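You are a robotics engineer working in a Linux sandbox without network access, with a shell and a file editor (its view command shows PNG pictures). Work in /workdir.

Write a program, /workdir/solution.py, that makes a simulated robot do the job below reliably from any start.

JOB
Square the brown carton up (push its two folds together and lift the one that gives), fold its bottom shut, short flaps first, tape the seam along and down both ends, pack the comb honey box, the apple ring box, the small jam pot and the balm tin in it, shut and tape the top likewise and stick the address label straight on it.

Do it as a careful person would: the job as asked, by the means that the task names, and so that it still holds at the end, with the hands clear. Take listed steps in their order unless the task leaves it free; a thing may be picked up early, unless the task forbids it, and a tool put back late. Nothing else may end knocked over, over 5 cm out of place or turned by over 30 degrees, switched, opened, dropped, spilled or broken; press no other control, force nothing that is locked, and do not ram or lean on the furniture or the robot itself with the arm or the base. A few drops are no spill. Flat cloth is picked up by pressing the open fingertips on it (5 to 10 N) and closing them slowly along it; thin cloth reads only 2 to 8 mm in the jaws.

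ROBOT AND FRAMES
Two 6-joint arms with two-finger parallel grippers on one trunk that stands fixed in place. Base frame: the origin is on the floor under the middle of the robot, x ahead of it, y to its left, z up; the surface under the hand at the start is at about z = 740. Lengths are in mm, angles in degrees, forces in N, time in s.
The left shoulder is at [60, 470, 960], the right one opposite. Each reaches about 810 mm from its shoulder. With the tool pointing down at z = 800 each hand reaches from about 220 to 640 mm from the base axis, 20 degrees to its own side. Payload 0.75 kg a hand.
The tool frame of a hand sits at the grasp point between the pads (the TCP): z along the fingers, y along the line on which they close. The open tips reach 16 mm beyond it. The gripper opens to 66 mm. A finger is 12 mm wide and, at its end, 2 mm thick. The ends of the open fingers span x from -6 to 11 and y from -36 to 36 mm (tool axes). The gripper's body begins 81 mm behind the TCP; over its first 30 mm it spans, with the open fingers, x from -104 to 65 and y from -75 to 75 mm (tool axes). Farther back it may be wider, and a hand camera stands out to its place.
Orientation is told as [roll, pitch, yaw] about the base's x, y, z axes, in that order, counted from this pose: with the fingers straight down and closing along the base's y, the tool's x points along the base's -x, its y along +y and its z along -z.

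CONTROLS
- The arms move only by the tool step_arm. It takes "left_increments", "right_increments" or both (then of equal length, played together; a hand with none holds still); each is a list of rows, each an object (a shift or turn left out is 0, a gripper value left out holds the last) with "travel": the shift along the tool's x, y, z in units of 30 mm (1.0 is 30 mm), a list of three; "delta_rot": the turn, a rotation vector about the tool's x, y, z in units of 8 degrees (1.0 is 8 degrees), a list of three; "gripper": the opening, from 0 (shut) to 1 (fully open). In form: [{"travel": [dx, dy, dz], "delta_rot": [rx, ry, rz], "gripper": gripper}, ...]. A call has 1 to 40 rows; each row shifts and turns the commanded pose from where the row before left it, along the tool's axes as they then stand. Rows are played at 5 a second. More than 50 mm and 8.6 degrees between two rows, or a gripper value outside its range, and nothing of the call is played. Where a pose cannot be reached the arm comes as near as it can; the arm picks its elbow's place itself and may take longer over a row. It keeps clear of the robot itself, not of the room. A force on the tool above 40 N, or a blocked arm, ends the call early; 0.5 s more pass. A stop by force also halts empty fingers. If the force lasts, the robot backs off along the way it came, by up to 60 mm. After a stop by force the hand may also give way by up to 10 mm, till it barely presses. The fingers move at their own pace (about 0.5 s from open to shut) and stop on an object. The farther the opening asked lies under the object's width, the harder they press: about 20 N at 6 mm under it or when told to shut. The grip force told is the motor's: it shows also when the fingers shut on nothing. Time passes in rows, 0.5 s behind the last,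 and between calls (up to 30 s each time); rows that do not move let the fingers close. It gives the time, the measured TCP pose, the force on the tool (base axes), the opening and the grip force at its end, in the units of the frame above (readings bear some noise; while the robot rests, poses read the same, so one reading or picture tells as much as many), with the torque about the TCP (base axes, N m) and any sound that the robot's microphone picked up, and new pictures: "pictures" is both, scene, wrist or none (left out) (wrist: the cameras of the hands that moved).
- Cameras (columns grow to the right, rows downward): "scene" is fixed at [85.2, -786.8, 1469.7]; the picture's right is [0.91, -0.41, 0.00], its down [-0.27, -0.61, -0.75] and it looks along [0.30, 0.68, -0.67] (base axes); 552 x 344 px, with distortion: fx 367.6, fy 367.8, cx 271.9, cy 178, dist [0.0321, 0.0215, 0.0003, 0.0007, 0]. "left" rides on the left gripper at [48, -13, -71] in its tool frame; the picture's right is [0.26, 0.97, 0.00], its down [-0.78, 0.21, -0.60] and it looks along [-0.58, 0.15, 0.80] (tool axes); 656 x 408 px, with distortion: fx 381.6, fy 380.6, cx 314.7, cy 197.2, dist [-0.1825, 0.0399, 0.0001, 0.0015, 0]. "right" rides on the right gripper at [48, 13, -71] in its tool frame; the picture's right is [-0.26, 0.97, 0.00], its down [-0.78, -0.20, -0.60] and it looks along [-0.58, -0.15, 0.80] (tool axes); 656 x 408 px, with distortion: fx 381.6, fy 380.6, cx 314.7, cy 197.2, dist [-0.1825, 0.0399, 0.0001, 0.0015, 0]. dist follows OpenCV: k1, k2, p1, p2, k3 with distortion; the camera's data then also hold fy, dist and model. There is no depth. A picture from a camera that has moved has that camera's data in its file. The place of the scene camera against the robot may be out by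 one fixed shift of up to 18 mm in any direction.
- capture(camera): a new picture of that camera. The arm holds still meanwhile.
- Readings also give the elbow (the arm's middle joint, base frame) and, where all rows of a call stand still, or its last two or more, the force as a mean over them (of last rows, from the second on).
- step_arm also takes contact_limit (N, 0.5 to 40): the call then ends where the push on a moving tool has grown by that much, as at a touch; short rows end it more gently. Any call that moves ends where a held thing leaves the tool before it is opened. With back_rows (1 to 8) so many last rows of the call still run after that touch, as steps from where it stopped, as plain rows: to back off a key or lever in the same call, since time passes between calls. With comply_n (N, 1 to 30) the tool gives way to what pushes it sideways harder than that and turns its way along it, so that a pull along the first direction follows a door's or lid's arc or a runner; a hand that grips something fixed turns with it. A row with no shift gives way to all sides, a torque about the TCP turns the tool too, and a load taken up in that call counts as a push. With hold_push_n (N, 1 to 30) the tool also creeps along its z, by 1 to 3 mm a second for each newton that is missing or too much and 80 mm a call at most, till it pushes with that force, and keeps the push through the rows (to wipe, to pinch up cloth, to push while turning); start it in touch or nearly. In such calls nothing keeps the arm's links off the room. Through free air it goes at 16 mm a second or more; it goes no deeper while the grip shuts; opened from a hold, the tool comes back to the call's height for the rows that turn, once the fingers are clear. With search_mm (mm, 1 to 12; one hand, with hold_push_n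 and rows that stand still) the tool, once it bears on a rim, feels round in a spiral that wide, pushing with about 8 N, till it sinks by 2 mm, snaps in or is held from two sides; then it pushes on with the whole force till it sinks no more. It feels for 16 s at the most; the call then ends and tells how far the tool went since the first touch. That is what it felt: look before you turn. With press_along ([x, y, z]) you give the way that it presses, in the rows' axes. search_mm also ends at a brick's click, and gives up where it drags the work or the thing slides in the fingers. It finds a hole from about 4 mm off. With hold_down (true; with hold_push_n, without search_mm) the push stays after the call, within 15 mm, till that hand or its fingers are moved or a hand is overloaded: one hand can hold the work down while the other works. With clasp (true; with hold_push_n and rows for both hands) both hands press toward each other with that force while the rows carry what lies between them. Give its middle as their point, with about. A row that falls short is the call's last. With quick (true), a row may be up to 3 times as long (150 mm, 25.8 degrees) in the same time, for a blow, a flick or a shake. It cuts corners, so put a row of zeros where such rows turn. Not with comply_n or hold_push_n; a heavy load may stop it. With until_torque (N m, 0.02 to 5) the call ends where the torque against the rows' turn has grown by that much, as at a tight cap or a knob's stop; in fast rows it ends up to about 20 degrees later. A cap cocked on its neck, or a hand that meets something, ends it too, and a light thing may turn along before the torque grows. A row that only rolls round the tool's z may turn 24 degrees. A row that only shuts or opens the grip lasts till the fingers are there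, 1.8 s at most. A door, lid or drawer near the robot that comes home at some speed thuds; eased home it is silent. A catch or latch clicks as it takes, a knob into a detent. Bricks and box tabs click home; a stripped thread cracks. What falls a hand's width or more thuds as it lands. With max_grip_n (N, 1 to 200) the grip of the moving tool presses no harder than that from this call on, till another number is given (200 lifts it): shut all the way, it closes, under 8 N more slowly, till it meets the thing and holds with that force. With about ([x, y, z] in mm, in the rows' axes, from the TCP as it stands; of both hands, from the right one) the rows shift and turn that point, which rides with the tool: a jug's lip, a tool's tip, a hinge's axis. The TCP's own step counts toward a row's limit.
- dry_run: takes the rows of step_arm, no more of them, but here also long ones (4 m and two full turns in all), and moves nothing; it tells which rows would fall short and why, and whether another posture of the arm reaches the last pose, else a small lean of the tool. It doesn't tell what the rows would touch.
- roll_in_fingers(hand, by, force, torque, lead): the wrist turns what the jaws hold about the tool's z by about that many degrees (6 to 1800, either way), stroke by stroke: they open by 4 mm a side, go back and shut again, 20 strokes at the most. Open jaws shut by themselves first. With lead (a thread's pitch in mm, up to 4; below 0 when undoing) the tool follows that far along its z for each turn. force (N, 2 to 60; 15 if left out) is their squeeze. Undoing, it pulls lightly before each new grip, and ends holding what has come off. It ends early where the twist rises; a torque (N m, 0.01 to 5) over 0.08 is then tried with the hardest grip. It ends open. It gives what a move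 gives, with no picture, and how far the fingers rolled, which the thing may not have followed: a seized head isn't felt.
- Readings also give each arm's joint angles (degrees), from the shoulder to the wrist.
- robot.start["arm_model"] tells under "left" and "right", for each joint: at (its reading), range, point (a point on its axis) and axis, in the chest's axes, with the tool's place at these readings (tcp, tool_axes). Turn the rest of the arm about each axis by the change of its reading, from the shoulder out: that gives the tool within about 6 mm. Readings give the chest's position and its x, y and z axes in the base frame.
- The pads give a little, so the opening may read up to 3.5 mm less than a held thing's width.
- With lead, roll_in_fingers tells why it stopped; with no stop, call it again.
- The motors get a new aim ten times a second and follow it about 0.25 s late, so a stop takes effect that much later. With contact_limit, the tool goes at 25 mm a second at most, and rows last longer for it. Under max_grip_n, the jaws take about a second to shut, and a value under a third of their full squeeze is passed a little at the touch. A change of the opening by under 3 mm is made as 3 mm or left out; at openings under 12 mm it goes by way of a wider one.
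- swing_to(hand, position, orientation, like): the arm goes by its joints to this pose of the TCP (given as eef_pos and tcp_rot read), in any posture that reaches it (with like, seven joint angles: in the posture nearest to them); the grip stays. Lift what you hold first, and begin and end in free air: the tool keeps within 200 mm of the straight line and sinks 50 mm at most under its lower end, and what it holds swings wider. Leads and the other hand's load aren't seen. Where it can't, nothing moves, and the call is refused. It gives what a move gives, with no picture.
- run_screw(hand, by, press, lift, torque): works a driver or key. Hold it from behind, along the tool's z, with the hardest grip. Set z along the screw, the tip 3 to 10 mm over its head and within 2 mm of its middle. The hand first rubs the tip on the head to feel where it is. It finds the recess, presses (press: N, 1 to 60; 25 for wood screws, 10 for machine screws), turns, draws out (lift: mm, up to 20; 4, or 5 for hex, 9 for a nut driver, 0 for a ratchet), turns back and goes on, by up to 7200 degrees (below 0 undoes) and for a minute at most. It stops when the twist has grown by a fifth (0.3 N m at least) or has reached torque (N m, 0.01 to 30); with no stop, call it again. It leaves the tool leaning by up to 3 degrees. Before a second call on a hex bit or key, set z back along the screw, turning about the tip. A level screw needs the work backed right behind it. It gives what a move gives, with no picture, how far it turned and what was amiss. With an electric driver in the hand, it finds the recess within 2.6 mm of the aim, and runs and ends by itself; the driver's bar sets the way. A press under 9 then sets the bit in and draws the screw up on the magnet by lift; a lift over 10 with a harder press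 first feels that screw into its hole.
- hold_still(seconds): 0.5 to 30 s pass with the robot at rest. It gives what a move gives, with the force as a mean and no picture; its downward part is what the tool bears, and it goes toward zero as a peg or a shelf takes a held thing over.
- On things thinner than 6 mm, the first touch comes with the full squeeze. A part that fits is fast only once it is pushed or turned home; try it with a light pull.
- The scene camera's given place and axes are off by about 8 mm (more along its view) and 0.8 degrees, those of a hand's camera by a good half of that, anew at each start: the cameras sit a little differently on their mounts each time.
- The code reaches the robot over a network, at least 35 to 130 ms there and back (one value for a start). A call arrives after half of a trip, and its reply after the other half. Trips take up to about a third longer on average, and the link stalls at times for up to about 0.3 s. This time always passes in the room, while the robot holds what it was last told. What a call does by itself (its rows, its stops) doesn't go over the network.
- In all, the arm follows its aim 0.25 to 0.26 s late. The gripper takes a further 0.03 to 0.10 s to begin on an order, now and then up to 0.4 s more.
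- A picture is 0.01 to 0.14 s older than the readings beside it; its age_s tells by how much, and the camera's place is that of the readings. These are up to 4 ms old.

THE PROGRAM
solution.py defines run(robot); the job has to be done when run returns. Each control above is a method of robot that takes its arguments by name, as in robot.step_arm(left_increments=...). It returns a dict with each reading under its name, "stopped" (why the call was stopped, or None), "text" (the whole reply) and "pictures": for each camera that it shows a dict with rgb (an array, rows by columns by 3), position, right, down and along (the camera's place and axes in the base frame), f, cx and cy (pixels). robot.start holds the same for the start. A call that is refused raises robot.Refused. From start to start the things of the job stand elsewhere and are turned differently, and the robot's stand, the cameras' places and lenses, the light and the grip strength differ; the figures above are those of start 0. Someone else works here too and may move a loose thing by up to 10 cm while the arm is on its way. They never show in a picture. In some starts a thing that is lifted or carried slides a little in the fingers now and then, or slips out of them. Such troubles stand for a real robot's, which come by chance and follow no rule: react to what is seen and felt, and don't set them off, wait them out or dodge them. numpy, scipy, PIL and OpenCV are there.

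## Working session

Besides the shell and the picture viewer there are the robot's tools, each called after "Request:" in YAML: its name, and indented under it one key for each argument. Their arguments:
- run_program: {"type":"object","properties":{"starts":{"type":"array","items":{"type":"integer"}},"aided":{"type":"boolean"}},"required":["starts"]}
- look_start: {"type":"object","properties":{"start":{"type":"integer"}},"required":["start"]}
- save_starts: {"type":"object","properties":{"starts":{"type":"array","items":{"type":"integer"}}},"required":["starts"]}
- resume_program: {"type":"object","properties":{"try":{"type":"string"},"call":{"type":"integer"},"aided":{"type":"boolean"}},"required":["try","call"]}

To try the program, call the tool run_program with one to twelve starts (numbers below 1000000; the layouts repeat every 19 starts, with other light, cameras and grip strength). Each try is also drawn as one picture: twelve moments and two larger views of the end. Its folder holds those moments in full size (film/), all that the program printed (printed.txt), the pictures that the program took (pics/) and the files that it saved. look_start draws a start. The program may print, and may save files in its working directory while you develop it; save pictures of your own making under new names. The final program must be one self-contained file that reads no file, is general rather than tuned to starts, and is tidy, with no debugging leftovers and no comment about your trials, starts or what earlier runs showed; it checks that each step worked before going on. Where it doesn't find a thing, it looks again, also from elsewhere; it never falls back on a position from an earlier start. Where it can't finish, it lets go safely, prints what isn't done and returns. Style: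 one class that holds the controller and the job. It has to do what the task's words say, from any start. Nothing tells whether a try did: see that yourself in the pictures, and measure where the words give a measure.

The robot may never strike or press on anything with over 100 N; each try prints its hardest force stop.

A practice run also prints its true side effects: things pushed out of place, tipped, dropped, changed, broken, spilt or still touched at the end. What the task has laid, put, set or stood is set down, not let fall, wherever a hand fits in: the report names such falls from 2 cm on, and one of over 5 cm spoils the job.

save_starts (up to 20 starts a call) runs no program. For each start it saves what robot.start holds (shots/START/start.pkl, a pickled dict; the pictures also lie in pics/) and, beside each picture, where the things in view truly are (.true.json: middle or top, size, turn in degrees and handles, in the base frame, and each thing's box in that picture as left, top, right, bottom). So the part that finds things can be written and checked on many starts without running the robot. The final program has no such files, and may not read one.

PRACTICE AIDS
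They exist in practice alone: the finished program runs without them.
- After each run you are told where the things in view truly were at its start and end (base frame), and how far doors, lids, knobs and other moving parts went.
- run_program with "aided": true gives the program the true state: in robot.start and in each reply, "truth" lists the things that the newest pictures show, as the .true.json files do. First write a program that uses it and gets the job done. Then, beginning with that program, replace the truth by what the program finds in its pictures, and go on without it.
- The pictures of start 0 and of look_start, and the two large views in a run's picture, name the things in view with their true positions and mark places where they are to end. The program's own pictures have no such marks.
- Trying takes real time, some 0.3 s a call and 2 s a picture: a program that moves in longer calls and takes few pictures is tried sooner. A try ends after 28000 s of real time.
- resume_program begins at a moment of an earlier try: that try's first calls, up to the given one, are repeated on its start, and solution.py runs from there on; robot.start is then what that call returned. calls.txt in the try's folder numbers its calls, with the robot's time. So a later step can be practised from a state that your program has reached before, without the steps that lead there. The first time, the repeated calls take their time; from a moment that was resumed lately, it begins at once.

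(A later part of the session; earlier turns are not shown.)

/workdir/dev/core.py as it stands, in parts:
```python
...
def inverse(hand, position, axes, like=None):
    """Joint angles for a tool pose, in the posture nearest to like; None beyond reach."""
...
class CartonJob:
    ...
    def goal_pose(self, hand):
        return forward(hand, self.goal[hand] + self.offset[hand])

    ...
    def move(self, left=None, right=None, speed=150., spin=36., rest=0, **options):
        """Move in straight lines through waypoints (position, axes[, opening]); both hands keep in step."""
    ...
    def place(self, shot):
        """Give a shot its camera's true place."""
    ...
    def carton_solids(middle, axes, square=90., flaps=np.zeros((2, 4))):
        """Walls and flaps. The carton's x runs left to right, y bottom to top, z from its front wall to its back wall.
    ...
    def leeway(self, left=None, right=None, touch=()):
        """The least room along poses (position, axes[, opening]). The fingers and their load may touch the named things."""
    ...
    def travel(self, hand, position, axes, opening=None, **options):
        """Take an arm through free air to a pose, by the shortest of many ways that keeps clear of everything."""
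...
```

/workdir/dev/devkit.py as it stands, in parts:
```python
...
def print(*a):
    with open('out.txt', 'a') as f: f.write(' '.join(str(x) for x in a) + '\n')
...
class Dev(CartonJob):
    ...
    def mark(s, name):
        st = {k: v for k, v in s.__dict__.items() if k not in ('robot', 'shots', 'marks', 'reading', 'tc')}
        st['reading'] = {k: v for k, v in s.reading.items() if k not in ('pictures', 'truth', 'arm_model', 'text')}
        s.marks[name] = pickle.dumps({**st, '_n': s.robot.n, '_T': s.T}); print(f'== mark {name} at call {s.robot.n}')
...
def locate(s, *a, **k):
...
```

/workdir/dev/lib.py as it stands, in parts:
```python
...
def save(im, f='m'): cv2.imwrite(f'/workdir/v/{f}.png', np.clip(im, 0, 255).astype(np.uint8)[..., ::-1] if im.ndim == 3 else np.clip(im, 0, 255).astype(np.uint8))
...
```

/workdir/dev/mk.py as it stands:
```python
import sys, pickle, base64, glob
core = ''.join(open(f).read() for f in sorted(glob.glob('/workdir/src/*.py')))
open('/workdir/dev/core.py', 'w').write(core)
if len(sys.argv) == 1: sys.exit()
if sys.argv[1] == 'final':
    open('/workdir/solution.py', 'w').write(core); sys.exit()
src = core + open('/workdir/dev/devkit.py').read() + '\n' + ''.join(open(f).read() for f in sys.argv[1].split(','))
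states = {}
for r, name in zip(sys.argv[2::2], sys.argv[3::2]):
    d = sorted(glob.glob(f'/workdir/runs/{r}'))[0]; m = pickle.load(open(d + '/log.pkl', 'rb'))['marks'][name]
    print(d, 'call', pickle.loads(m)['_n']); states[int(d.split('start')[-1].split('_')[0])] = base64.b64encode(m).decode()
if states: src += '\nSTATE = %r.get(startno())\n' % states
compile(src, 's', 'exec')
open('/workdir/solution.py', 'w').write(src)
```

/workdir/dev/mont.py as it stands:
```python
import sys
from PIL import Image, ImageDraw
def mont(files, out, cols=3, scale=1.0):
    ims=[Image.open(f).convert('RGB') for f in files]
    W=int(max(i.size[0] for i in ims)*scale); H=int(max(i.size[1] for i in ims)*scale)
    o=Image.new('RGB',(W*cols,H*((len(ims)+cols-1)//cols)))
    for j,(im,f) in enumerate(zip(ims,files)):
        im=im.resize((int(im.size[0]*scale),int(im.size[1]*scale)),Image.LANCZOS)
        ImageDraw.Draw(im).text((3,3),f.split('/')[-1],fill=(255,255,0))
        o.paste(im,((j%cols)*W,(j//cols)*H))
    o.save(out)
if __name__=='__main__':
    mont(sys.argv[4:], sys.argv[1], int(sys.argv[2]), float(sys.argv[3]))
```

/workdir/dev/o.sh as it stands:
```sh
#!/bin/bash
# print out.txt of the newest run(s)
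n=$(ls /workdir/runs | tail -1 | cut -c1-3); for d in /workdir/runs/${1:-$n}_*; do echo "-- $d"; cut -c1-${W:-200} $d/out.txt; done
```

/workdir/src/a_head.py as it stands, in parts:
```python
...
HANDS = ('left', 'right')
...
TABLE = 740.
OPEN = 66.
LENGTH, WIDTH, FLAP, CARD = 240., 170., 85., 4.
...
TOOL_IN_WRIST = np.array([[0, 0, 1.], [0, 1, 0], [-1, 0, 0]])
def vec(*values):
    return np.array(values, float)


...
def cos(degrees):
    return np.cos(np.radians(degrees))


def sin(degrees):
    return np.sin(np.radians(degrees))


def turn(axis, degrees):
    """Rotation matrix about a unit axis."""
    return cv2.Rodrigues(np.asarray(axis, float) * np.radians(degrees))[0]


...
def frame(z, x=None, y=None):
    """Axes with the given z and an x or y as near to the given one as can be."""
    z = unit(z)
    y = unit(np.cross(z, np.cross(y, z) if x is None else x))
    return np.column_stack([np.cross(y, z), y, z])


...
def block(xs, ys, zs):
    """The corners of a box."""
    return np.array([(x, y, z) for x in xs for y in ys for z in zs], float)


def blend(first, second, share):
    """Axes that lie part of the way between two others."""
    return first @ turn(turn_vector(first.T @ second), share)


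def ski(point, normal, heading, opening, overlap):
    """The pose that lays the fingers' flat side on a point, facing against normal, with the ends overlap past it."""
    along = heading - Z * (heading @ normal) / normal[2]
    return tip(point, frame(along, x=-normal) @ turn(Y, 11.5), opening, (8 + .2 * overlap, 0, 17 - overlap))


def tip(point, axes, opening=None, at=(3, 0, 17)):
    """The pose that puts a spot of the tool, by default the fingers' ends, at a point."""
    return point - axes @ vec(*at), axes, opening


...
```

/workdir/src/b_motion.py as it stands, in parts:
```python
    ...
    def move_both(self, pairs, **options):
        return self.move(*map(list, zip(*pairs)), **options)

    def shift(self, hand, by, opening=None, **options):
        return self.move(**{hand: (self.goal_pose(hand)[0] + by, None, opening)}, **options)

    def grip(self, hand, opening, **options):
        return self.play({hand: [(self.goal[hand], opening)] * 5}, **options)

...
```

View /workdir/v/m.png

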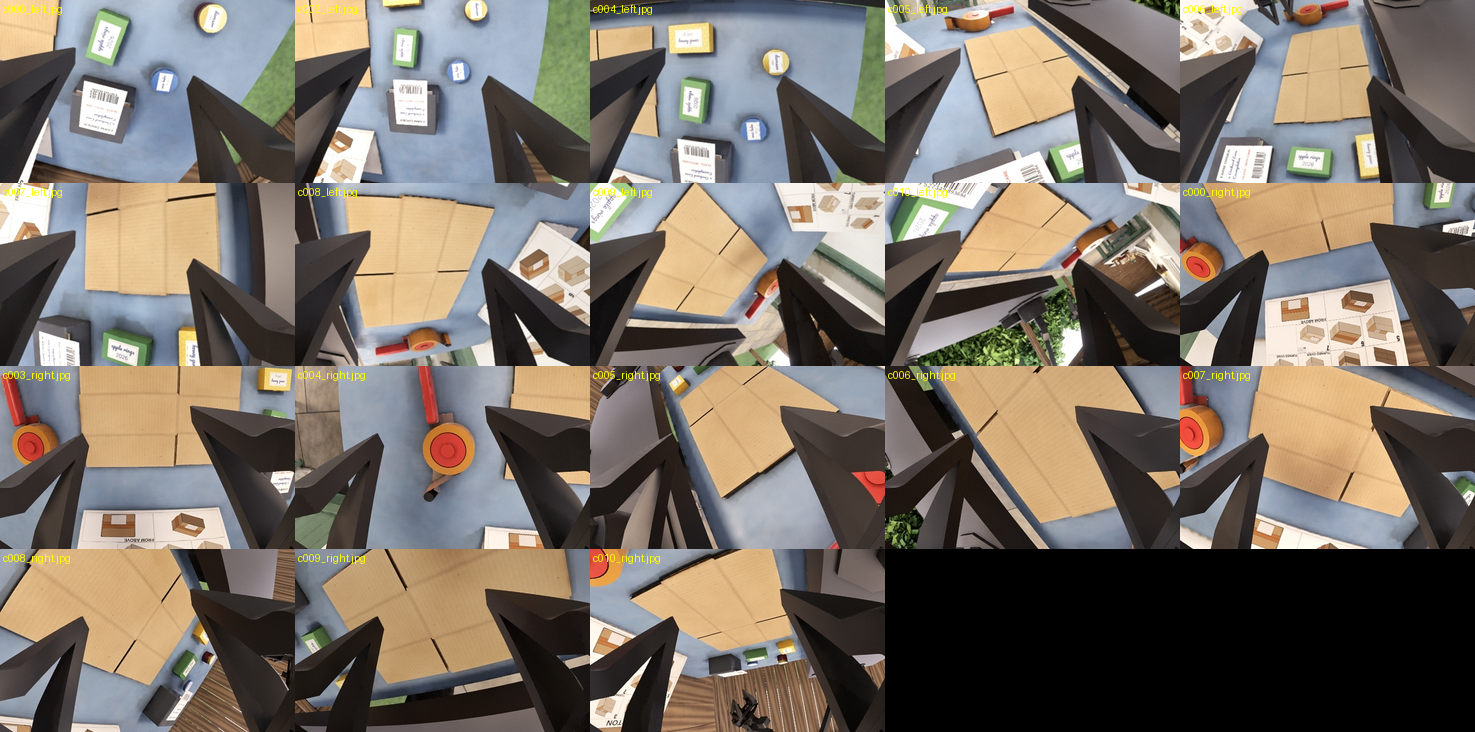

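```bash
cd /workdir; for d in runs/00[1-5]*; do echo $d $(ls $d/pics/*.png 2>/dev/null| wc -l) $(ls $d/*.png | wc -l); done; python3 - <<'E'
import sys; sys.path.insert(0,'dev')
from mont import mont
import glob
f=sorted(glob.glob('runs/00[34]_start5/pics/*_right.png'))+sorted(glob.glob('runs/00[34]_start5/pics/*_left.png'))
print(len(f))
mont(f[:30],'v/m.png',6,.35)
E
```

```text
runs/002_start15 3 0
runs/003_start5 13 1
runs/004_start5 16 17
runs/005_start24 4 5
runs/005_start43 12 13
runs/005_start5 4 5
18ls: cannot access 'runs/002_start15/*.png': No such file or directory
```

View /workdir/v/m.png

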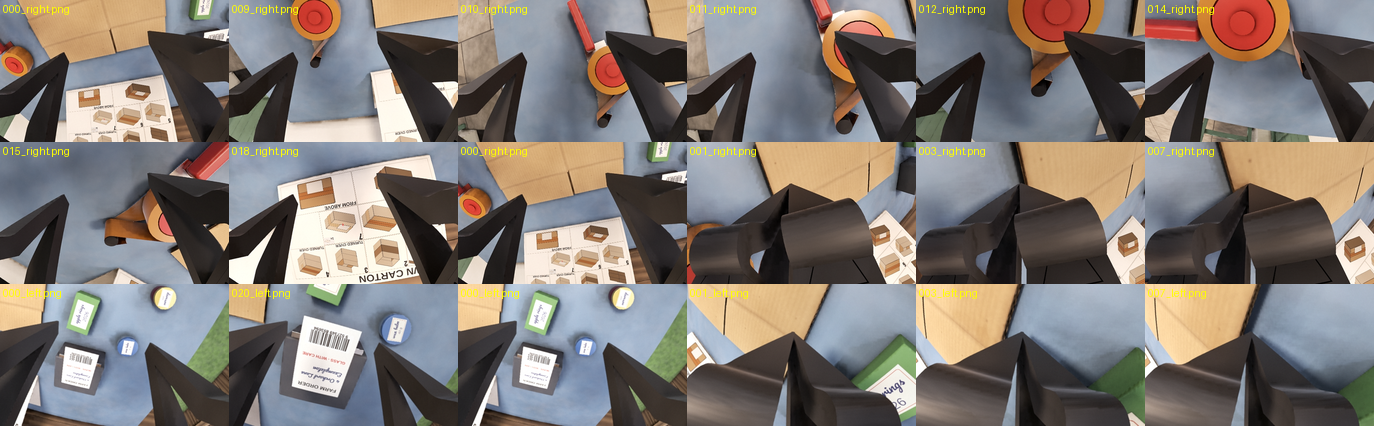

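```bash
cd /workdir; python3 - <<'E'
from PIL import Image
a=Image.open('runs/003_start5/pics/018_right.png').rotate(180).resize((984,612),Image.LANCZOS)
b=Image.open('runs/003_start5/pics/015_right.png').resize((656,408))
c=Image.open('runs/003_start5/pics/012_right.png').resize((656,408))
o=Image.new('RGB',(1640,816)); o.paste(a,(0,0)); o.paste(b,(984,0)); o.paste(c,(984,408)); o.save('v/m.png')
E
```

```text
(no output)
```

View /workdir/v/m.png

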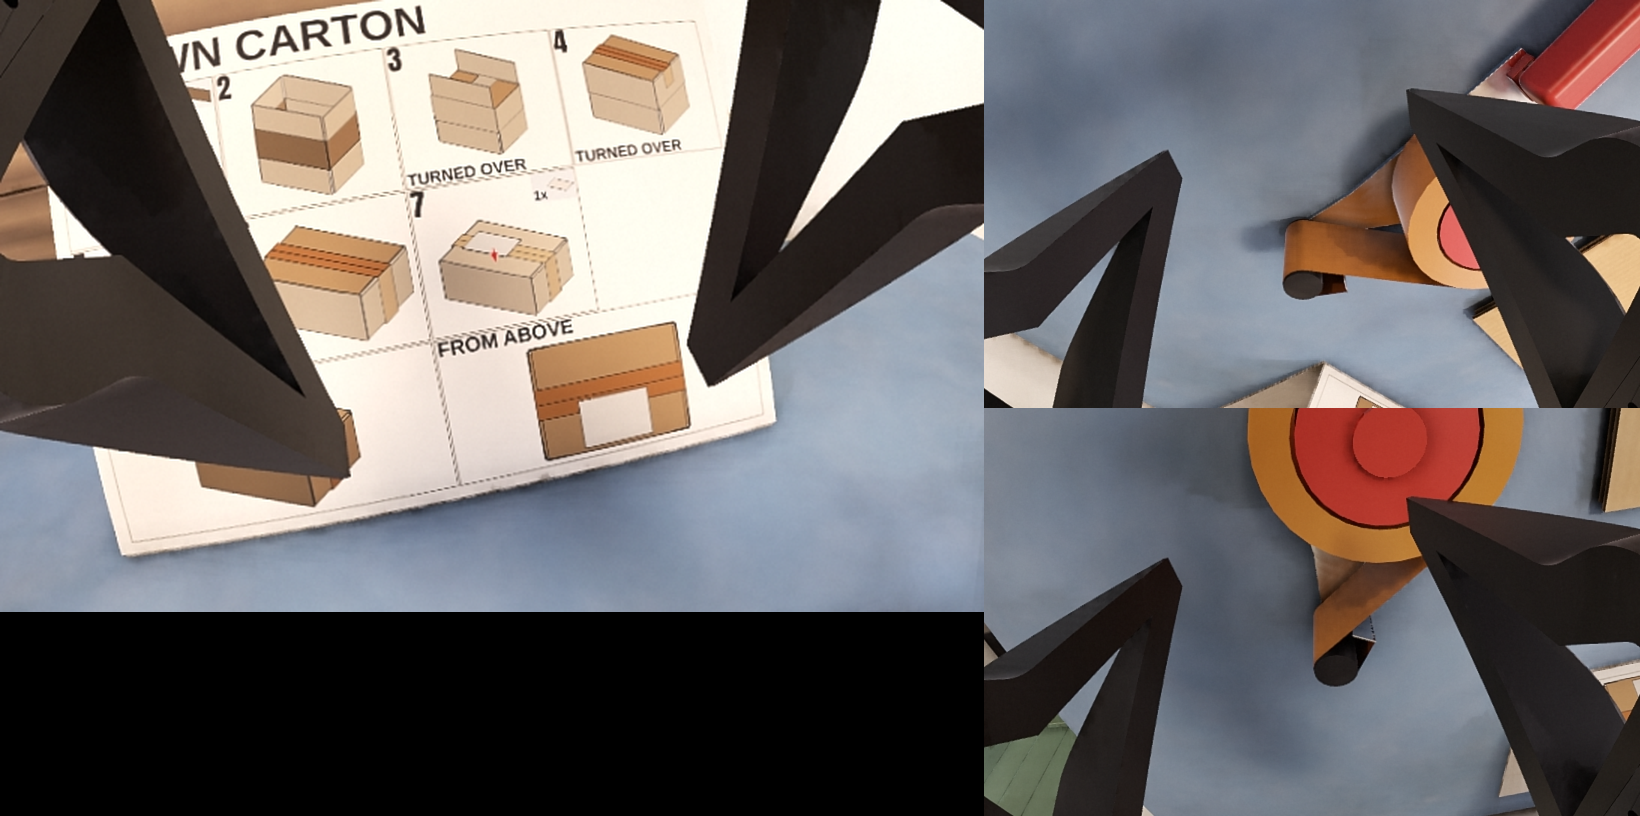

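```bash
cd /workdir; W=170 dev/o.sh 019 | tail -22; W=170 dev/o.sh 020 | tail -24;  W=170 dev/o.sh 021 | tail -24; cat dev/e13.py dev/e14.py | cut -c1-260
```

```text
   carton [ 344. -191.  876.] yaw -66.2 v [0.0, -0.0, -1.0] sq 83.3 flaps(f r b l) [[-1, 0, -1, 0], [1, 1, 0, 0]]
#53 137s L[274 -22 1059] e[-1 0 1] F[3 -10 2] g60 R[407 -343 1067] e[2 -1 0] F[11 0 2] g60
#54 139s L[283 -40 998] e[0 0 0] F[0 -2 5] g60 R[406 -344 998] e[1 -2 0] F[3 0 4] g60
#55 142s L[306 -111 984] e[1 2 -1] F[-5 15 0] g60 R[398 -281 995] e[15 -11 10] F[23 -11 10] g58
   carton [ 358. -191.  882.] yaw -32.1 v [0.05, 0.06, -1.0] sq 40.2 flaps(f r b l) [[-7, 9, -5, 10], [-3, 1, 0, 0]]
#56 145s L[289 -61 998] e[0 0 0] F[4 -10 0] g60 R[399 -321 998] e[0 0 0] F[-9 1 -2] g60
   carton [ 347. -169.  881.] yaw -36.3 v [0.04, 0.05, -1.0] sq 64.9 flaps(f r b l) [[-1, 1, -1, 1], [0, 1, 0, 0]]
#57 149s L[306 -129 942] e[-3 -1 -2] F[-5 11 -1] g60 R[383 -253 952] e[6 -1 8] F[9 -1 5] g60
   carton [ 374. -183.  876.] yaw -10.2 v [0.0, -0.0, -1.0] sq 30.3 flaps(f r b l) [[-2, 3, -1, 2], [-1, 1, 1, 0]]
#58 154s L[290 -66 999] e[-1 0 1] F[4 -11 1] g60 R[397 -316 997] e[0 -1 -1] F[-9 1 -1] g60
   carton [ 375. -195.  876.] yaw -18.2 v [0.0, 0.0, -1.0] sq 56.5 flaps(f r b l) [[-1, 1, -1, 1], [-1, 0, 1, 0]]
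#59 158s L[306 -117 917] e[0 0 -2] F[-5 10 0] g60 R[386 -253 940] e[7 5 21] F[-8 -6 20] g59
   carton [ 370. -179.  876.] yaw -6.1 v [0.0, -0.0, -1.0] sq 36.5 flaps(f r b l) [[-1, 6, -4, 1], [-4, -2, 4, 0]]
#60 163s L[300 -100 992] e[-1 0 0] F[3 -11 0] g60 R[387 -282 992] e[0 0 0] F[-1 1 -5] g60
   carton [ 398. -185.  876.] yaw 14.8 v [-0.0, 0.0, -1.0] sq 49.7 flaps(f r b l) [[-1, 1, -1, 1], [-1, -1, 4, 0]]
#61 168s L[302 -107 915] e[-1 0 0] F[4 -11 -2] g60 R[385 -273 909] e[2 0 1] F[1 1 4] g60
   carton [ 383. -170.  876.] yaw 15.3 v [0.0, -0.0, -1.0] sq 50.4 flaps(f r b l) [[2, 1, 0, 0], [0, -1, 1, 0]]
#62 172s L[306 -124 978] e[-2 0 0] F[5 -10 -2] g60 R[380 -258 978] e[1 0 1] F[0 0 -4] g60
   carton [ 380. -177.  878.] yaw 17.6 v [-0.01, 0.02, -1.0] sq 42.7 flaps(f r b l) [[1, 1, 0, 0], [0, -1, 1, 0]]
#63 173s L[308 -124 1037] e[0 0 -1] F[0 1 -5] g60 R[379 -259 1036] e[0 -2 -1] F[0 0 -5] g60
   carton [ 375. -171.  876.] yaw 15.9 v [0.0, -0.0, -1.0] sq 50.9 flaps(f r b l) [[1, 1, 0, 0], [0, -1, 1, 0]]
== mark shorts at call 63
-- /workdir/runs/020_start24
#53 135s L[223 -135 1038] e[-1 0 1] F[2 -15 2] g50 R[411 -132 1051] e[0 0 1] F[3 2 -2] g50
   carton [ 344. -191.  876.] yaw -66.2 v [0.0, -0.0, -1.0] sq 83.3 flaps(f r b l) [[-1, 0, -1, 0], [1, 1, 0, 0]]
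#54 140s L[292 -87 1073] e[0 -1 1] F[5 -10 -2] g60 R[391 -297 1073] e[1 0 0] F[12 0 -2] g60
#55 141s L[293 -87 1030] e[1 0 -1] F[1 -2 3] g60 R[391 -297 1030] e[1 0 0] F[2 1 3] g60
#56 143s L[294 -86 1027] e[2 0 9] F[1 -2 8] g60 R[392 -297 1029] e[2 0 11] F[4 1 20] g60 C[291 -210 876] y-84 t0 W82 b[l-1 r0 f-2 b0]
#57 144s L[294 -100 1026] e[-3 -3 9] F[-6 8 6] g60 R[390 -286 1029] e[4 -1 12] F[14 -2 8] g59 C[290 -210 876] y-85 t0 W82 b[l7 r8 f-2 b0]
#58 146s L[298 -110 1025] e[-4 -2 10] F[-7 10 6] g60 R[385 -276 1027] e[4 -1 12] F[13 -2 10] g59 C[289 -211 876] y-87 t0 W85 b[l14 r15 f-2 b0]
#59 147s L[304 -121 1021] e[-3 -2 11] F[-6 11 7] g60 R[381 -264 1023] e[5 0 13] F[14 0 9] g59 C[290 -211 876] y-90 t0 W88 b[l22 r24 f-2 b0]
#60 149s L[310 -129 1017] e[-4 -3 21] F[-6 5 12] g60 R[377 -255 1003] e[5 0 8] F[6 -2 11] g59 C[295 -211 876] y-90 t0 W89 b[l28 r42 f-2 b1]
#61 151s L[314 -130 1007] e[-5 -6 27] F[-2 -4 11] g60 R[375 -255 985] e[3 1 5] F[4 0 10] g59 C[297 -210 876] y-91 t0 W90 b[l39 r55 f-2 b2]
#62 152s L[323 -124 976] e[4 0 16] F[1 4 1] g60 R[374 -258 961] e[1 -2 0] F[2 -3 -2] g60 C[291 -216 876] y-89 t0 W91 b[l52 r73 f-2 b2]
#63 154s L[316 -124 948] e[-1 -2 7] F[-6 11 5] g60 R[376 -261 944] e[3 -2 3] F[0 -4 -1] g60 C[283 -203 876] y-90 t0 W92 b[l82 r88 f-1 b-0]
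#64 158s L[310 -127 1017] e[0 -1 -1] F[6 -9 -4] g60 R[375 -256 1017] e[2 1 0] F[-1 1 -5] g60 C[286 -204 876] y-91 t0 W90 b[l41 r44 f-1 b-0]
#65 162s L[318 -125 953] e[1 -2 11] F[-6 10 6] g60 R[377 -262 943] e[4 -3 2] F[1 -5 -2] g60
#66 164s L[321 -113 931] e[8 1 12] F[-6 20 6] g60 R[383 -273 928] e[7 -10 9] F[-2 -17 4] g59 C[286 -176 877] y-95 t0 W91 b[l106 r135 f-1 b3]
#67 168s L[319 -126 974] e[0 -1 -1] F[1 -2 4] g60 R[374 -256 976] e[2 0 1] F[2 1 2] g60
#68 171s L[321 -125 1021] e[2 -1 1] F[0 1 -5] g60 R[374 -256 1021] e[2 0 0] F[-2 0 -6] g60 C[284 -177 876] y-95 t0 W88 b[l56 r73 f-1 b1]
   carton [ 284. -177.  876.] yaw -95.1 v [-0.0, -0.0, -1.0] sq 87.8 flaps(f r b l) [[-1, 73, 1, 56], [1, 1, 2, 0]]
== mark shorts at call 68
#70 174s L[289 75 1080] e[0 -1 0] F[5 -6 -2] g60 R[373 -256 1111] e[0 0 0] F[-1 2 -5] g60 C[285 -177 876] y-95 t0 W88 b[l56 r73 f-1 b1]
   carton [ 285. -177.  876.] yaw -95.1 v [-0.0, -0.0, -1.0] sq 87.8 flaps(f r b l) [[-1, 73, 1, 56], [1, 1, 2, 0]]
#71 177s R[188 -169 1093] e[0 0 1] F[8 3 1] g0
#72 178s R[189 -167 1031] e[1 2 2] F[2 0 4] g0
#73 180s R[196 -167 1031] e[2 2 17] F[-4 -6 24] g0 C[287 -176 876] y-95 t0 W88 b[l56 r73 f1 b1]
#74 181s R[206 -168 1031] e[0 2 19] F[-12 -8 22] g0 C[296 -177 876] y-95 t0 W88 b[l56 r71 f1 b1]
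#75 183s R[220 -169 1028] e[0 2 20] F[-13 -10 25] g0 C[310 -178 873] y-95 t0 W88 b[l56 r71 f1 b1]
#76 184s R[234 -171 1028] e[-5 7 28] F[-22 -4 33] g0 C[319 -177 873] y-96 t0 W91 b[l56 r71 f5 b1]
#78 186s R[238 -170 1032] e[0 0 0] F[-3 -2 0] g0 C[325 -180 875] y-98 t1 W90 b[l56 r71 f4 b1] STOP stopped in row 2 (right hand): the force on the tool passed its limit a
#80 190s R[259 -174 1024] e[0 0 0] F[-2 0 0] g0 C[341 -185 875] y-98 t0 W90 b[l56 r71 f5 b1] STOP stopped in row 9 (right hand): the force on the tool passed its limit at
#82 192s R[266 -170 1024] e[0 0 0] F[-1 0 0] g0 C[353 -185 876] y-98 t0 W88 b[l56 r71 f2 b1] STOP stopped in row 7 (right hand): the force on the tool passed its limit at
#84 195s R[267 -171 1023] e[0 0 0] F[1 -2 0] g0 C[358 -188 875] y-98 t1 W88 b[l56 r71 f0 b1] STOP stopped in row 4 (right hand): the force on the tool passed its limit at
== mark long-1 at call 84
#85 197s R[380 -185 1093] e[1 0 1] F[0 0 -5] g0
#86 199s R[381 -184 1032] e[1 1 2] F[1 1 4] g0
#87 200s R[374 -183 1016] e[0 2 2] F[2 1 4] g0 C[365 -187 876] y-99 t0 W88 b[l56 r71 f0 b1]
#88 202s R[363 -183 1013] e[2 1 0] F[9 2 -2] g0 C[365 -187 876] y-99 t0 W88 b[l56 r71 f0 b1]
#89 203s R[349 -182 1009] e[2 1 1] F[9 3 -3] g0 C[365 -187 876] y-99 t0 W88 b[l56 r71 f0 b1]
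#90 205s R[330 -185 1001] e[2 1 1] F[8 2 -3] g0 C[362 -187 876] y-100 t0 W88 b[l56 r71 f0 b1]
#91 207s R[309 -197 995] e[2 2 8] F[6 4 5] g0 C[347 -189 885] y-100 t5 W88 b[l56 r71 f-1 b1]
#92 209s R[305 -196 976] e[2 2 15] F[-4 -9 10] g0 C[356 -185 886] y-100 t8 W88 b[l56 r71 f-10 b1]
#93 210s R[301 -190 952] e[1 4 13] F[-9 -9 13] g0 C[374 -182 890] y-102 t16 W88 b[l56 r74 f-14 b0]
#94 214s R[322 -191 1064] e[1 -1 0] F[1 -2 -6] g0 C[353 -185 875] y-103 t1 W88 b[l56 r74 f-1 b0]
== mark long1 at call 94
def shorts(s):
    s.look('left', 'right', 'scene'); m, R, sq, fl = s.pc(); u, w = R[:, 0], R[:, 2]; s.quiet = False; s.show = 'Cb'
    def P(sg, phi, press, op=60):
        h = m + sg * 122 * u + Z * 47; i = -sg * u; pitch = np.interp(phi, [55, 90, 130], [-5, 35, 57 if sg < 0 else 75])
        back = np.interp(phi, [30, 55], [27, 0]); rho = np.interp(phi, [55, 80, 130], [85, 60, 45])
        z = turn(Z, -22 if sg < 0 else 0) @ i * cos(pitch) - Z * sin(pitch); slope = np.interp(phi, [45, 55], [16, 90 - phi]); nn = Z * cos(slope) - i * sin(slope)
        Rt = frame(z, x=-nn)
        return tip(h + rho * (i * sin(phi) + Z * cos(phi)) + 2 * (Z * sin(phi) - i * cos(phi)) - Z * press, Rt, op, (8 + back * .203, 0, 17 - back))
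    def both(*a): return P(-1, *a), P(1, *a)
    def arc(a, b, press): return [list(x) for x in zip(*[both(p, press) for p in np.linspace(a, b, 5)])]
    s.go(*both(0, -50), opening=60); s.move(*both(0, -8)); s.move(*both(0, 5), speed=30, pictures='both')
    for phi in (8, 16, 25, 40, 55, 70, 90): s.move(*both(phi, 5 if phi < 50 else 0), speed=40, pictures='both')
    s.move(*arc(90, 30, -5), rest=5, pictures='both'); s.move(*arc(30, 90, 0), speed=60); s.move(*arc(90, 120, 0), speed=40, pictures='both'); s.move(*arc(120, 60, -2), speed=80)
    s.move(*both(55, -40), rest=5, pictures='both'); s.pc(); s.mark('shorts')
def exp(s):
    shorts(s)
def fold(hinge, i, heading, phi, press=0, pitch1=45):
    """closed fingers folding a flap; i = inward"""
    k = np.clip((phi - 50) / 35, 0, 1); n = Z * cos(18) - i * sin(18)
    d = unit(heading - Z * (heading @ n) / n[2]); R0 = frame(d, x=-n); R0 = R0 @ turn(Y, 11.5)
    R1 = frame(heading * cos(pitch1) - Z * sin(pitch1), x=-Z); Rt = R0 @ turn(turn_vector(R0.T @ R1), k)
    back = np.interp(phi, [30, 55], [25, 0]); rho = np.interp(phi, [50, 75], [85, 68])
    return tip(hinge + rho * (i * sin(phi) + Z * cos(phi)) + 2 * (Z * sin(phi) - i * cos(phi)) - Z * press, Rt, 0, (8 + back * .203, 0, 17 - back))
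def longs(s):
    s.quiet = False; s.show = 'Cb'; s.move((s.goal_pose('left')[0] + vec(-30, 200, 60), None), (s.goal_pose('right')[0] + Z * 90, None)); s.look('left', 'right', 'scene'); m, R, sq, fl = s.pc(); u, w = R[:, 0], R[:, 2]
    for sg, hd in ((-1, -25), (1, 15)):
        heading = -u * cos(hd) + w * sin(hd); F = lambda *a: fold(m + sg * 87 * w + Z * 51 + u * 10, -sg * w, heading, *a)
        s.go(None, F(0, -70), opening=0); s.move(None, F(0, -8))
        for phi in (4, 12, 22, 35, 50, 70, 90): s.move(None, F(phi, 8), speed=40, pictures='both')
        s.move(None, [F(x, 0) for x in (75, 60, 45)] + [F(40, -60)], rest=3, pictures='both'); s.mark(f'long{sg}')
def exp(s):
    longs(s)
```

```bash
cd /workdir; python3 - <<'E'
import re
s=open('src/a_head.py').read()
a=s.index('def ski('); b=s.index('def tip(')
s=s[:a]+'''def pointing(heading, pitch, roll=0.):
    """Tool axes that point along a heading and dip by pitch; without roll the jaws lie level and the camera hangs below."""
    return turn(Z, heading) @ turn(Y, pitch) @ TOOL_IN_WRIST @ turn(Z, roll)


def ski(point, normal, heading, opening, overlap):
    """The pose that lays the fingers' flat side on a point, facing against normal, with the ends overlap past it."""
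    along = turn(Z, heading) @ X
    axes = frame(along - Z * (along @ normal) / normal[2], x=-normal) @ turn(Y, 11.5)
    return tip(point, axes, opening, (8 + .2 * overlap, 0, 17 - overlap))


'''+s[b:]
open('src/a_head.py','w').write(s)
E
cat > src/g_stand.py <<'E'

    # ---------------------------------------------------------------- standing the carton up

    def note_carton(self, middle, axes, square, flaps):
        self.carton = SimpleNamespace(middle=middle, axes=axes, square=square, flaps=np.array(flaps, float))
        self.things['carton'] = self.carton_solids(middle, axes, square, self.carton.flaps)

    def note_flaps(self, front, right, back, left):
        carton = self.carton
        self.note_carton(carton.middle, carton.axes, carton.square, [(front, right, back, left), carton.flaps[1]])

    def deck(self, position, axes, opening=None):
        """A pose from the standing carton's frame: x to its right, y to its back, z up from the upper long creases."""
        turned = np.column_stack([self.carton.axes[:, 0], self.carton.axes[:, 2], Z])
        return self.carton.middle + 51 * Z + turned @ position, turned @ axes, opening

    def stand_up(self, place):
        """Take the lying tube by its upper bottom flap and set it down bottom up, still holding that flap."""
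        middle, axes, square = self.carton.middle, self.carton.axes, self.carton.square
        standing = turn(Z, -90) @ turn(X, -90)
        slant = 85 * vec(cos(square), 0, sin(square))
        pinch = vec(0, -112, slant[2] + 2)
        corners = np.vstack([block((-120, 120), (-136, 136), [0]) + side * (slant + 3 * Z) for side in (-1, 1)])
        end = vec(*place, TABLE + 136) + standing @ (85 * Z - slant)

        def way(pitch, swing):
            grasp, tilted = frame(turn(Z, swing) @ Y, x=turn(Z, swing) @ X), axes @ turn(X, -pitch)
            poses = [(middle + axes @ pinch - back * (tilted @ grasp)[:, 2], tilted @ grasp, OPEN) for back in (70, 0)]
            for share in np.linspace(0, 1, 7):
                turned, centre = blend(tilted, standing, share), middle + (end - middle) * share
                centre[2] = TABLE + 25 * np.sqrt(share) - (corners @ turned.T)[:, 2].min()
                poses.append((centre + turned @ pinch, turned @ grasp, 0))
            return poses + [(end + standing @ pinch - 2 * Z, standing @ grasp, 0)]

        poses = max((way(pitch, swing) for pitch in (8, 15, 22, 30, 38) for swing in (0, 15, 30, -15)),
                    key=lambda poses: min(10, self.leeway(None, poses, ['carton'])))
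        self.travel('right', *poses[0])
        self.move(right=poses[1], speed=70)
        self.move(right=[(*poses[1][:2], 30), (*poses[2][:2], 16)], speed=60)
        self.grip('right', 0)
        self.move(right=poses[3:-1], speed=90, spin=25)
        self.move(right=poses[-1], speed=35, rest=2)
        self.note_carton(end, standing, square, self.carton.flaps)

    def square_up(self, place):
        """While the right hand holds the back, push the front past square so that it springs back to square."""
        back = vec(place[0] + 85, place[1], TABLE + 150)

        def push(square, off=0):
            return tip(back + vec(-150 * sin(square), 124 + 150 * cos(square) + off, 0), pointing(-90, 25), 0)

        self.travel('left', *push(self.carton.square - 8, 25))
        self.move([push(square) for square in (80, 95, 110, 125)], speed=70, rest=5)
        self.move([push(square) for square in (110, 95, 88)] + [push(88, 30)], speed=60)
        self.grip('right', 40)
        self.move((self.goal_pose('left')[0] + vec(0, 60, 60), None), (self.goal_pose('right')[0] + 80 * Z, None))
        self.note_carton(back - vec(85, 0, 14), self.carton.axes, 90, self.carton.flaps)
E
cat > src/h_flaps.py <<'E'

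    # ---------------------------------------------------------------- shutting the flaps

    @staticmethod
    def on_flap(heading, angle, out, along=0.):
        """A spot on the outside of the upper flap that folds toward heading, out from its crease, in the deck's frame."""
        reach, height = (87, 0) if heading % 180 else (122, -4)
        return turn(Z, heading) @ vec(out * sin(angle) - 2 * cos(angle) - reach, along, out * cos(angle) + 2 * sin(angle) + height)

    def crease_short_flaps(self):
        """Fold both short flaps in by pressing on their edges, which hardly shoves the carton."""
        def both(angle, press):
            slope, overlap = (np.interp(angle, (20, 40, 55, 70, 100), row) for row in ((-16, 0, 15, 25, 33), (26, 24, 22, 20, 18)))
            return [self.deck(*ski(self.on_flap(heading, angle, FLAP) - press * Z, turn(Z, heading) @ turn(Y, slope) @ Z, heading, 60, overlap))
                    for heading in (0, 180)]

        for hand, pose in zip(HANDS, both(0, -35)):
            self.travel(hand, *pose)
        self.move(*both(0, -6))
        self.move_both([both(angle, press) for angle, press in ((0, 7), (8, 9), (16, 9), (25, 9), (40, 9), (55, 8), (70, 7), (85, 6), (100, 6))], speed=45)
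        self.move_both([both(angle, -4) for angle in (85, 70, 55)] + [both(55, -70)], speed=90)
        self.note_flaps(0, 50, 0, 50)

    def shut_flaps(self):
        """Hold both short flaps down, draw the back flap over them, fold the front flap, and keep the left hand on the seam."""
        def left(spot, press, opening=0, roll=0):
            return self.deck(*tip(spot - press * Z, pointing(0, 42, roll), opening, (8, 0, 17)))

        def pincer(spot, press, pitch=62, opening=OPEN):
            return self.deck(*tip(spot - press * Z, pointing(90, pitch, -90), opening, (3, -opening / 2 - 1, 17)))

        def shorts(angle, press):
            return left(self.on_flap(0, angle, np.interp(angle, (50, 90), (55, 40)), -35), press), pincer(self.on_flap(180, angle, 62, -64), press)

        def front(angle, press):
            slope, overlap, out = (np.interp(angle, (20, 45, 60, 90), row) for row in ((-18, 0, 15, 30), (26, 20, 0, 0), (FLAP, FLAP, 75, 66)))
            return self.deck(*ski(self.on_flap(90, angle, out, -45) - press * Z, turn(X, -slope) @ Z, 120, 0, overlap))

        for hand, pose in zip(HANDS, shorts(45, -75)):
            self.travel(hand, *pose)
        self.move(*shorts(45, -5), speed=90)
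        self.move_both([shorts(angle, press) for angle, press in ((60, 2), (75, 6), (90, 10))], speed=50, pictures='both')
        for back, press, pitch, opening in ((50, 12, 55, OPEN), (30, 14, 50, OPEN), (20, 16, 46, 50)):
            self.move(right=pincer(vec(60, back, -2), press, pitch, opening), speed=40, pictures='both')
        self.mark('pincer')
        self.move([left(vec(-82, -35, 0), -85), left(self.on_flap(270, 45, 67, -80), -40), left(self.on_flap(270, 45, 67, -80), 0)], speed=90)
        self.move(left(self.on_flap(270, 60, 67, -80), 8), speed=40, pictures='both')
        self.shift('right', -110 * self.goal_pose('right')[1][:, 2], speed=80)
        self.move([left(self.on_flap(270, angle, 67, -80), 12) for angle in (75, 90)], speed=50, pictures='both')
        self.note_flaps(0, 90, 90, 90)
        self.travel('right', *front(0, -35))
        self.move(right=front(0, -6))
        self.move(right=[front(angle, 11) for angle in (0, 8, 16, 25, 35, 45, 60, 75, 90)], speed=45, pictures='both')
        self.mark('longs')
        self.move([left(vec(-80, 0, 2), 5, 40, 20), left(vec(-80, 0, 2), 18, 40)], speed=40, pictures='both')
        self.shift('right', 90 * Z, pictures='both')
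        self.note_flaps(90, 90, 90, 90)
E
cat > dev/e16.py <<'E'
def exp(s):
    s.show = 'Cb'; s.quiet = True; s.things.pop('carton'); s.locate(); place = vec(350, -215)
    s.shift('left', vec(0, 120, 120)); s.stand_up(place); s.mark('stood'); s.square_up(place); s.locate(); s.mark('square')
    s.crease_short_flaps(); s.locate(); s.mark('creased'); s.shut_flaps(); s.locate(); s.mark('shut')
E
cd dev; python3 mk.py e16.py '011_start24' sq; python3 fake.py 011_start24 35 -v; python3 - <<'E'
from core import *
print(pointing(90,62,-90).round(2)); print(pointing(0,42,20).round(2))
E
```

```text
/workdir/runs/011_start24 call 35
#36 88s L[350 5 794] e[2 -1 9] F[6 -8 -3] g50 R[362 -265 977] e[2 -1 8] F[1 2 -4] g50 C[390 -236 826] y-81 t1 W65 b[l-0 r0 f1 b0]
   carton [ 390. -236.  826.] yaw -81.0 sq 65.4 flaps(f r b l) [[1, 0, 0, 0], [0, 0, 0, 0]]
== mark stood at call 43
#49 127s L[280 20 968] e[-5 1 8] F[6 -8 -3] g0 R[439 -179 1059] e[2 1 -7] F[1 2 -4] g40 C[390 -236 826] y-81 t1 W65 b[l-0 r0 f1 b0]
== mark square at call 49
#55 145s L[347 -168 1069] e[-3 4 17] F[6 -8 -3] g60 R[350 -260 1058] e[0 -1 6] F[1 2 -4] g60 C[390 -236 826] y-81 t1 W65 b[l-0 r0 f1 b0]
== mark creased at call 55
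#59 155s L[310 -123 914] e[-5 3 -18] F[6 -8 -3] g0 R[374 -273 907] e[-2 -1 -7] F[1 2 -4] g66 C[390 -236 826] y-81 t1 W65 b[l-0 r0 f1 b0]
#60 156s R[361 -272 910] e[-1 0 3] F[1 2 -4] g66 C[390 -236 826] y-81 t1 W65 b[l-0 r0 f1 b0]
#61 157s R[342 -273 905] e[-1 -1 3] F[1 2 -4] g66 C[390 -236 826] y-81 t1 W65 b[l-0 r0 f1 b0]
#62 158s R[338 -273 906] e[-1 -1 2] F[1 2 -4] g50 C[390 -236 826] y-81 t1 W65 b[l-0 r0 f1 b0]
== mark pincer at call 62
#64 164s L[374 -126 983] e[-6 1 11] F[6 -8 -3] g0 C[390 -236 826] y-81 t1 W65 b[l-0 r0 f1 b0]
#66 168s L[364 -126 918] e[-6 2 -16] F[6 -8 -3] g0 C[390 -236 826] y-81 t1 W65 b[l-0 r0 f1 b0]
#69 180s R[324 -266 933] e[2 1 -2] F[1 2 -4] g0 C[390 -236 826] y-81 t1 W65 b[l-0 r0 f1 b0]
== mark longs at call 69
#70 182s L[345 -125 909] e[-5 3 -19] F[6 -8 -3] g40 C[390 -236 826] y-81 t1 W65 b[l-0 r0 f1 b0]
#71 183s R[324 -267 1031] e[1 -1 6] F[1 2 -4] g0 C[390 -236 826] y-81 t1 W65 b[l-0 r0 f1 b0]
#72 184s L[345 -125 909] e[-5 3 -19] F[6 -8 -3] g40 R[324 -267 1031] e[1 -1 6] F[1 2 -4] g0 C[390 -236 826] y-81 t1 W65 b[l-0 r0 f1 b0]
== mark shut at call 72

[[ 1.   -0.    0.  ]
 [-0.   -0.88  0.47]
 [-0.   -0.47 -0.88]]
[[-0.63  0.23  0.74]
 [ 0.34  0.94  0.  ]
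 [-0.7   0.25 -0.67]]
```

```bash
cd /workdir; sed -i 's/pointing(90, pitch, -90)/pointing(90, pitch, 90)/; s/5, 40, 20), left/5, 40, -20), left/' src/h_flaps.py; cd dev; python3 mk.py e16.py '011_start24' sq; python3 fake.py 011_start24 35
```

```text
/workdir/runs/011_start24 call 35
   carton [ 390. -236.  826.] yaw -81.0 sq 65.4 flaps(f r b l) [[1, 0, 0, 0], [0, 0, 0, 0]]
== mark stood at call 43
== mark square at call 49
== mark creased at call 55
Traceback (most recent call last):
  File "/workdir/solution.py", line 922, in run
    try: exp(s)
         ~~~^^^
  File "/workdir/solution.py", line 951, in exp
    s.crease_short_flaps(); s.locate(); s.mark('creased'); s.shut_flaps(); s.locate(); s.mark('shut')
                                                           ~~~~~~~~~~~~^^
  File "/workdir/solution.py", line 810, in shut_flaps
    self.move(right=pincer(vec(60, back, -2), press, pitch, opening), speed=40, pictures='both')
    ~~~~~~~~~^^^^^^^^^^^^^^^^^^^^^^^^^^^^^^^^^^^^^^^^^^^^^^^^^^^^^^^^^^^^^^^^^^^^^^^^^^^^^^^^^^^
  File "/workdir/solution.py", line 265, in move
    raise RuntimeError(f'the {hand} arm cannot reach {here[hand][0].round()}')
RuntimeError: the right arm cannot reach [ 383. -278.  941.]
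```

Request:
resume_program:
  try: "011_start24"
  call: 35
  aided: true

```text
start 24: the program ran to its end; ended at 165 s after 26 calls; force stops 0; side effects: parcel left bottom is still touched; parcel right bottom is still touched; parcel back bottom is still touched; picture: runs/023_start24/film.png
truly, at the start (base frame, mm): brown carton middle [358.0, -145.0, 742.0], turned -90.0 degrees; comb honey box middle [253.0, 70.0, 755.0], turned -87.0 degrees; brown carton inside top [313.0, -145.0, 828.0], turned -90.0 degrees; apple ring box middle [380.0, 79.0, 758.0], turned 174.0 degrees; small jam pot middle [292.0, 238.0, 759.0], turned 8.0 degrees; balm tin middle [435.0, 207.0, 753.0], turned -171.0 degrees; address label middle [503.0, 100.0, 815.0], turned -90.0 degrees; label feeder middle [529.0, 100.0, 777.0], turned -90.0 degrees; brown carton left bottom flap middle [268.0, -110.0, 749.0], turned to 0.0 degrees (shut 90.0, open 0.0); brown carton left wall middle [358.0, -110.0, 749.0], turned to 2.0 degrees (shut 90.0, open 0.0); brown carton front bottom flap middle [264.0, -145.0, 742.0], turned to 0.0 degrees (shut 90.0, open 0.0); brown carton back bottom flap middle [264.0, -315.0, 752.0], turned to 0.0 degrees (shut 90.0, open 0.0); brown carton back wall middle [358.0, -315.0, 752.0], turned to 178.0 degrees (shut 90.0, open 0.0); brown carton left top flap middle [448.0, -110.0, 749.0], turned to 0.0 degrees (shut 90.0, open 0.0); brown carton front top flap middle [452.0, -145.0, 742.0], turned to 0.0 degrees (shut 90.0, open 0.0); brown carton right bottom flap middle [268.0, -350.0, 745.0], turned to -0.0 degrees (shut 90.0, open 0.0)
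truly, at the end (base frame, mm): brown carton middle [237.0, -222.0, 875.0], turned -90.0 degrees; comb honey box middle [253.0, 70.0, 755.0], turned -87.0 degrees; small jam pot middle [292.0, 238.0, 759.0], turned 8.0 degrees; address label middle [503.0, 100.0, 815.0], turned -90.0 degrees; brown carton left bottom flap middle [323.0, -144.0, 918.0], turned to 95.5 degrees (shut 90.0, open 0.0); brown carton back bottom flap middle [404.0, -224.0, 970.0], turned to 8.4 degrees (shut 90.0, open 0.0); brown carton left wall middle [325.0, -101.0, 876.0], turned to 89.4 degrees (shut 90.0, open 0.0); brown carton right bottom flap middle [324.0, -302.0, 916.0], turned to 97.7 degrees (shut 90.0, open 0.0); brown carton back wall middle [411.0, -224.0, 876.0], turned to 90.6 degrees (shut 90.0, open 0.0); brown carton front bottom flap middle [237.0, -222.0, 968.0], turned to 0.6 degrees (shut 90.0, open 0.0); brown carton right wall middle [324.0, -345.0, 876.0], turned to 89.4 degrees (shut 90.0, open 0.0); brown carton left top flap middle [326.0, -101.0, 786.0], turned to -0.0 degrees (shut 90.0, open 0.0); brown carton back top flap middle [413.0, -224.0, 783.0], turned to -0.7 degrees (shut 90.0, open 0.0); brown carton front top flap middle [248.0, -222.0, 782.0], turned to 12.6 degrees (shut 90.0, open 0.0); brown carton right top flap middle [325.0, -345.0, 786.0], turned to 0.0 degrees (shut 90.0, open 0.0); red tape gun middle [392.0, -576.0, 769.0], turned 10.0 degrees
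truly, parts that move: brown carton left bottom flap turns from 90 (shut) to 0 (open) degrees: 0 at the start, 0 to 100.6 on the way, 95.5 at the end; brown carton left wall turns from 90 (shut) to 0 (open) degrees: 2 at the start, 2 to 91.4 on the way, 89.4 at the end; brown carton front bottom flap turns from 90 (shut) to 0 (open) degrees: 0 at the start, 0 to 0.6 on the way, 0.6 at the end; brown carton back bottom flap turns from 90 (shut) to 0 (open) degrees: 0 at the start, -2.3 to 8.4 on the way, 8.4 at the end; brown carton back wall turns from 90 (shut) to 0 (open) degrees: 178 at the start, 55 to 178 on the way, 90.6 at the end; brown carton left top flap turns from 90 (shut) to 0 (open) degrees: 0 at the start, 0 to 0 on the way, -0 at the end; brown carton front top flap turns from 90 (shut) to 0 (open) degrees: 0 at the start, 0 to 12.6 on the way, 12.6 at the end; brown carton right bottom flap turns from 90 (shut) to 0 (open) degrees: -0 at the start, -0 to 100.6 on the way, 97.7 at the end
```

```bash
cd /workdir; dev/o.sh
```

```text
-- /workdir/runs/023_start24
#36 88s L[349 5 785] e[1 0 0] F[5 -8 -4] g50 R[361 -264 972] e[1 0 2] F[1 1 -4] g50 C[396 -243 821] y-83 t0 W65 b[l-0 r0 f1 b0]
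   carton [ 396. -243.  821.] yaw -83.0 sq 65.4 flaps(f r b l) [[1, 0, 0, 0], [0, 0, 0, 0]]
== mark stood at call 43
#49 130s L[285 18 960] e[0 0 0] F[4 -8 -3] g0 R[436 -180 1065] e[-1 0 -1] F[-12 -9 -8] g41 C[352 -224 876] y-88 t0 W91 b[l-0 r0 f1 b0]
   carton [ 352. -224.  876.] yaw -88.1 sq 91.4 flaps(f r b l) [[1, 0, 0, 0], [1, 0, 0, 0]]
== mark square at call 49
#55 148s L[351 -180 1054] e[1 1 1] F[0 1 -5] g60 R[353 -269 1052] e[0 -1 0] F[0 2 -6] g60 C[349 -223 876] y-88 t0 W89 b[l51 r51 f1 b0]
   carton [ 349. -223.  876.] yaw -87.8 sq 88.6 flaps(f r b l) [[1, 51, 0, 51], [1, 0, 0, 0]]
== mark creased at call 55
#59 161s L[309 -138 939] e[-2 -3 7] F[1 -3 6] g0 R[440 -283 951] e[2 0 5] F[2 -1 8] g66 C[350 -222 876] y-88 t0 W88 b[l94 r95 f1 b0]
#60 163s R[423 -283 952] e[3 1 5] F[10 5 4] g66 C[343 -223 876] y-89 t0 W89 b[l95 r96 f1 b3]
#61 165s R[400 -284 952] e[4 0 5] F[10 6 4] g66 C[326 -224 876] y-90 t1 W89 b[l96 r98 f1 b8]
Traceback (most recent call last):
  File "solution.py", line 922, in run
    try: exp(s)
         ~~~^^^
  File "solution.py", line 951, in exp
    s.crease_short_flaps(); s.locate(); s.mark('creased'); s.shut_flaps(); s.locate(); s.mark('shut')
                                                           ~~~~~~~~~~~~^^
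  File "solution.py", line 810, in shut_flaps
    self.move(right=pincer(vec(60, back, -2), press, pitch, opening), speed=40, pictures='both')
    ~~~~~~~~~^^^^^^^^^^^^^^^^^^^^^^^^^^^^^^^^^^^^^^^^^^^^^^^^^^^^^^^^^^^^^^^^^^^^^^^^^^^^^^^^^^^
  File "solution.py", line 265, in move
    raise RuntimeError(f'the {hand} arm cannot reach {here[hand][0].round()}')
RuntimeError: the right arm cannot reach [ 379. -285.  940.]
```

```bash
cd /workdir/dev; cat > t18.py <<'E'
from core import *
np.set_printoptions(precision=0,suppress=True)
D=np.column_stack([-Y,X,Z])
for cx in (340,400):
 for z in (927,842):
  for roll in (90,-90):
    for tilt in (0,15):
      o=[]
      for p,d in ((65,66),(50,20),(38,0)):
        R=turn(X,0)@pointing(90,p,roll)@turn(Y,tilt*np.sign(roll)); P,R,_=tip(vec(60,82,0),R,d,(3,-np.sign(roll)*(d/2+1),17))
        o.append(inverse('right',vec(cx,-215,z)+D@P,D@R))
      print(cx,z,roll,tilt,*o, R[:,2].round(2).tolist())
E
python3 t18.py
```

```text
340 927 90 0 [ 33.   4. 109. -18.  47. 133.] [ 40.  -2. 125. -47.  34. 164.] [  45.   -2.  134.  -81.   34. -159.] [0.0, 0.79, -0.62]
340 927 90 15 [ 24.   1. 115.   7.  36. 106.] [ 30.  -6. 131. -20.  14. 132.] [  34.   -7.  141. -117.   14. -131.] [-0.26, 0.76, -0.59]
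340 927 -90 0 [ 33.   5. 108. -18.  47. -47.] [ 41.  -2. 124. -47.  35. -15.] [ 46.  -1. 133. -81.  35.  21.] [0.0, 0.79, -0.62]
340 927 -90 15 [ 25.   1. 114.   6.  36. -72.] [ 31.  -6. 131. -23.  15. -44.] [  36.   -6.  140. -114.   15.   46.] [-0.26, 0.76, -0.59]
340 842 90 0 [ 33.  12. 116. -25.  32. 142.] [  40.   10.  131.  -75.   25. -164.] [  45.   13.  138. -109.   36. -126.] [0.0, 0.79, -0.62]
340 842 90 15 [ 24.  10. 122.  12.  20. 101.] [  30.    7.  137. -139.    8. -108.] [  34.   11.  144. -154.   30.  -92.] [-0.26, 0.76, -0.59]
340 842 -90 0 [ 33.  13. 115. -25.  33. -38.] [ 41.  10. 130. -74.  26.  16.] [  46.   14.  137. -107.   36.   53.] [0.0, 0.79, -0.62]
340 842 -90 15 [ 25.  10. 121.  10.  20. -77.] [  31.    7.  136. -133.    8.   66.] [  36.   11.  144. -152.   30.   87.] [-0.26, 0.76, -0.59]
400 927 90 0 [ 28.  13.  96. -15.  49. 126.] [ 33.   6. 115. -42.  32. 155.] [  37.    5.  125.  -81.   29. -165.] [0.0, 0.79, -0.62]
400 927 90 15 [ 20.  10. 102.   9.  40. 102.] [ 25.   3. 120.  -5.  15. 114.] [  28.    2.  130. -126.    9. -126.] [-0.26, 0.76, -0.59]
400 927 -90 0 [ 29.  14.  96. -16.  49. -53.] [ 34.   6. 114. -43.  32. -25.] [ 38.   6. 124. -81.  30.  15.] [0.0, 0.79, -0.62]
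400 927 -90 15 [ 21.  10. 102.   8.  40. -77.] [ 26.   3. 120.  -8.  15. -63.] [  29.    2.  130. -121.   10.   49.] [-0.26, 0.76, -0.59]
400 842 90 0 [ 28.  20. 104. -20.  35. 132.] [  33.   16.  120.  -68.   22. -177.] [  37.   18.  128. -111.   31. -131.] [0.0, 0.79, -0.62]
400 842 90 15 [ 20.  18. 109.  14.  25.  96.] [  25.   14.  125. -140.    2. -112.] [  28.   16.  134. -162.   24.  -90.] [-0.26, 0.76, -0.59]
400 842 -90 0 [ 29.  21. 103. -20.  36. -47.] [ 34.  17. 119. -67.  23.   3.] [  38.   19.  127. -109.   31.   48.] [0.0, 0.79, -0.62]
400 842 -90 15 [ 21.  18. 109.  13.  25. -82.] [  26.   14.  125. -121.    2.   50.] [  29.   16.  133. -160.   24.   89.] [-0.26, 0.76, -0.59]
```

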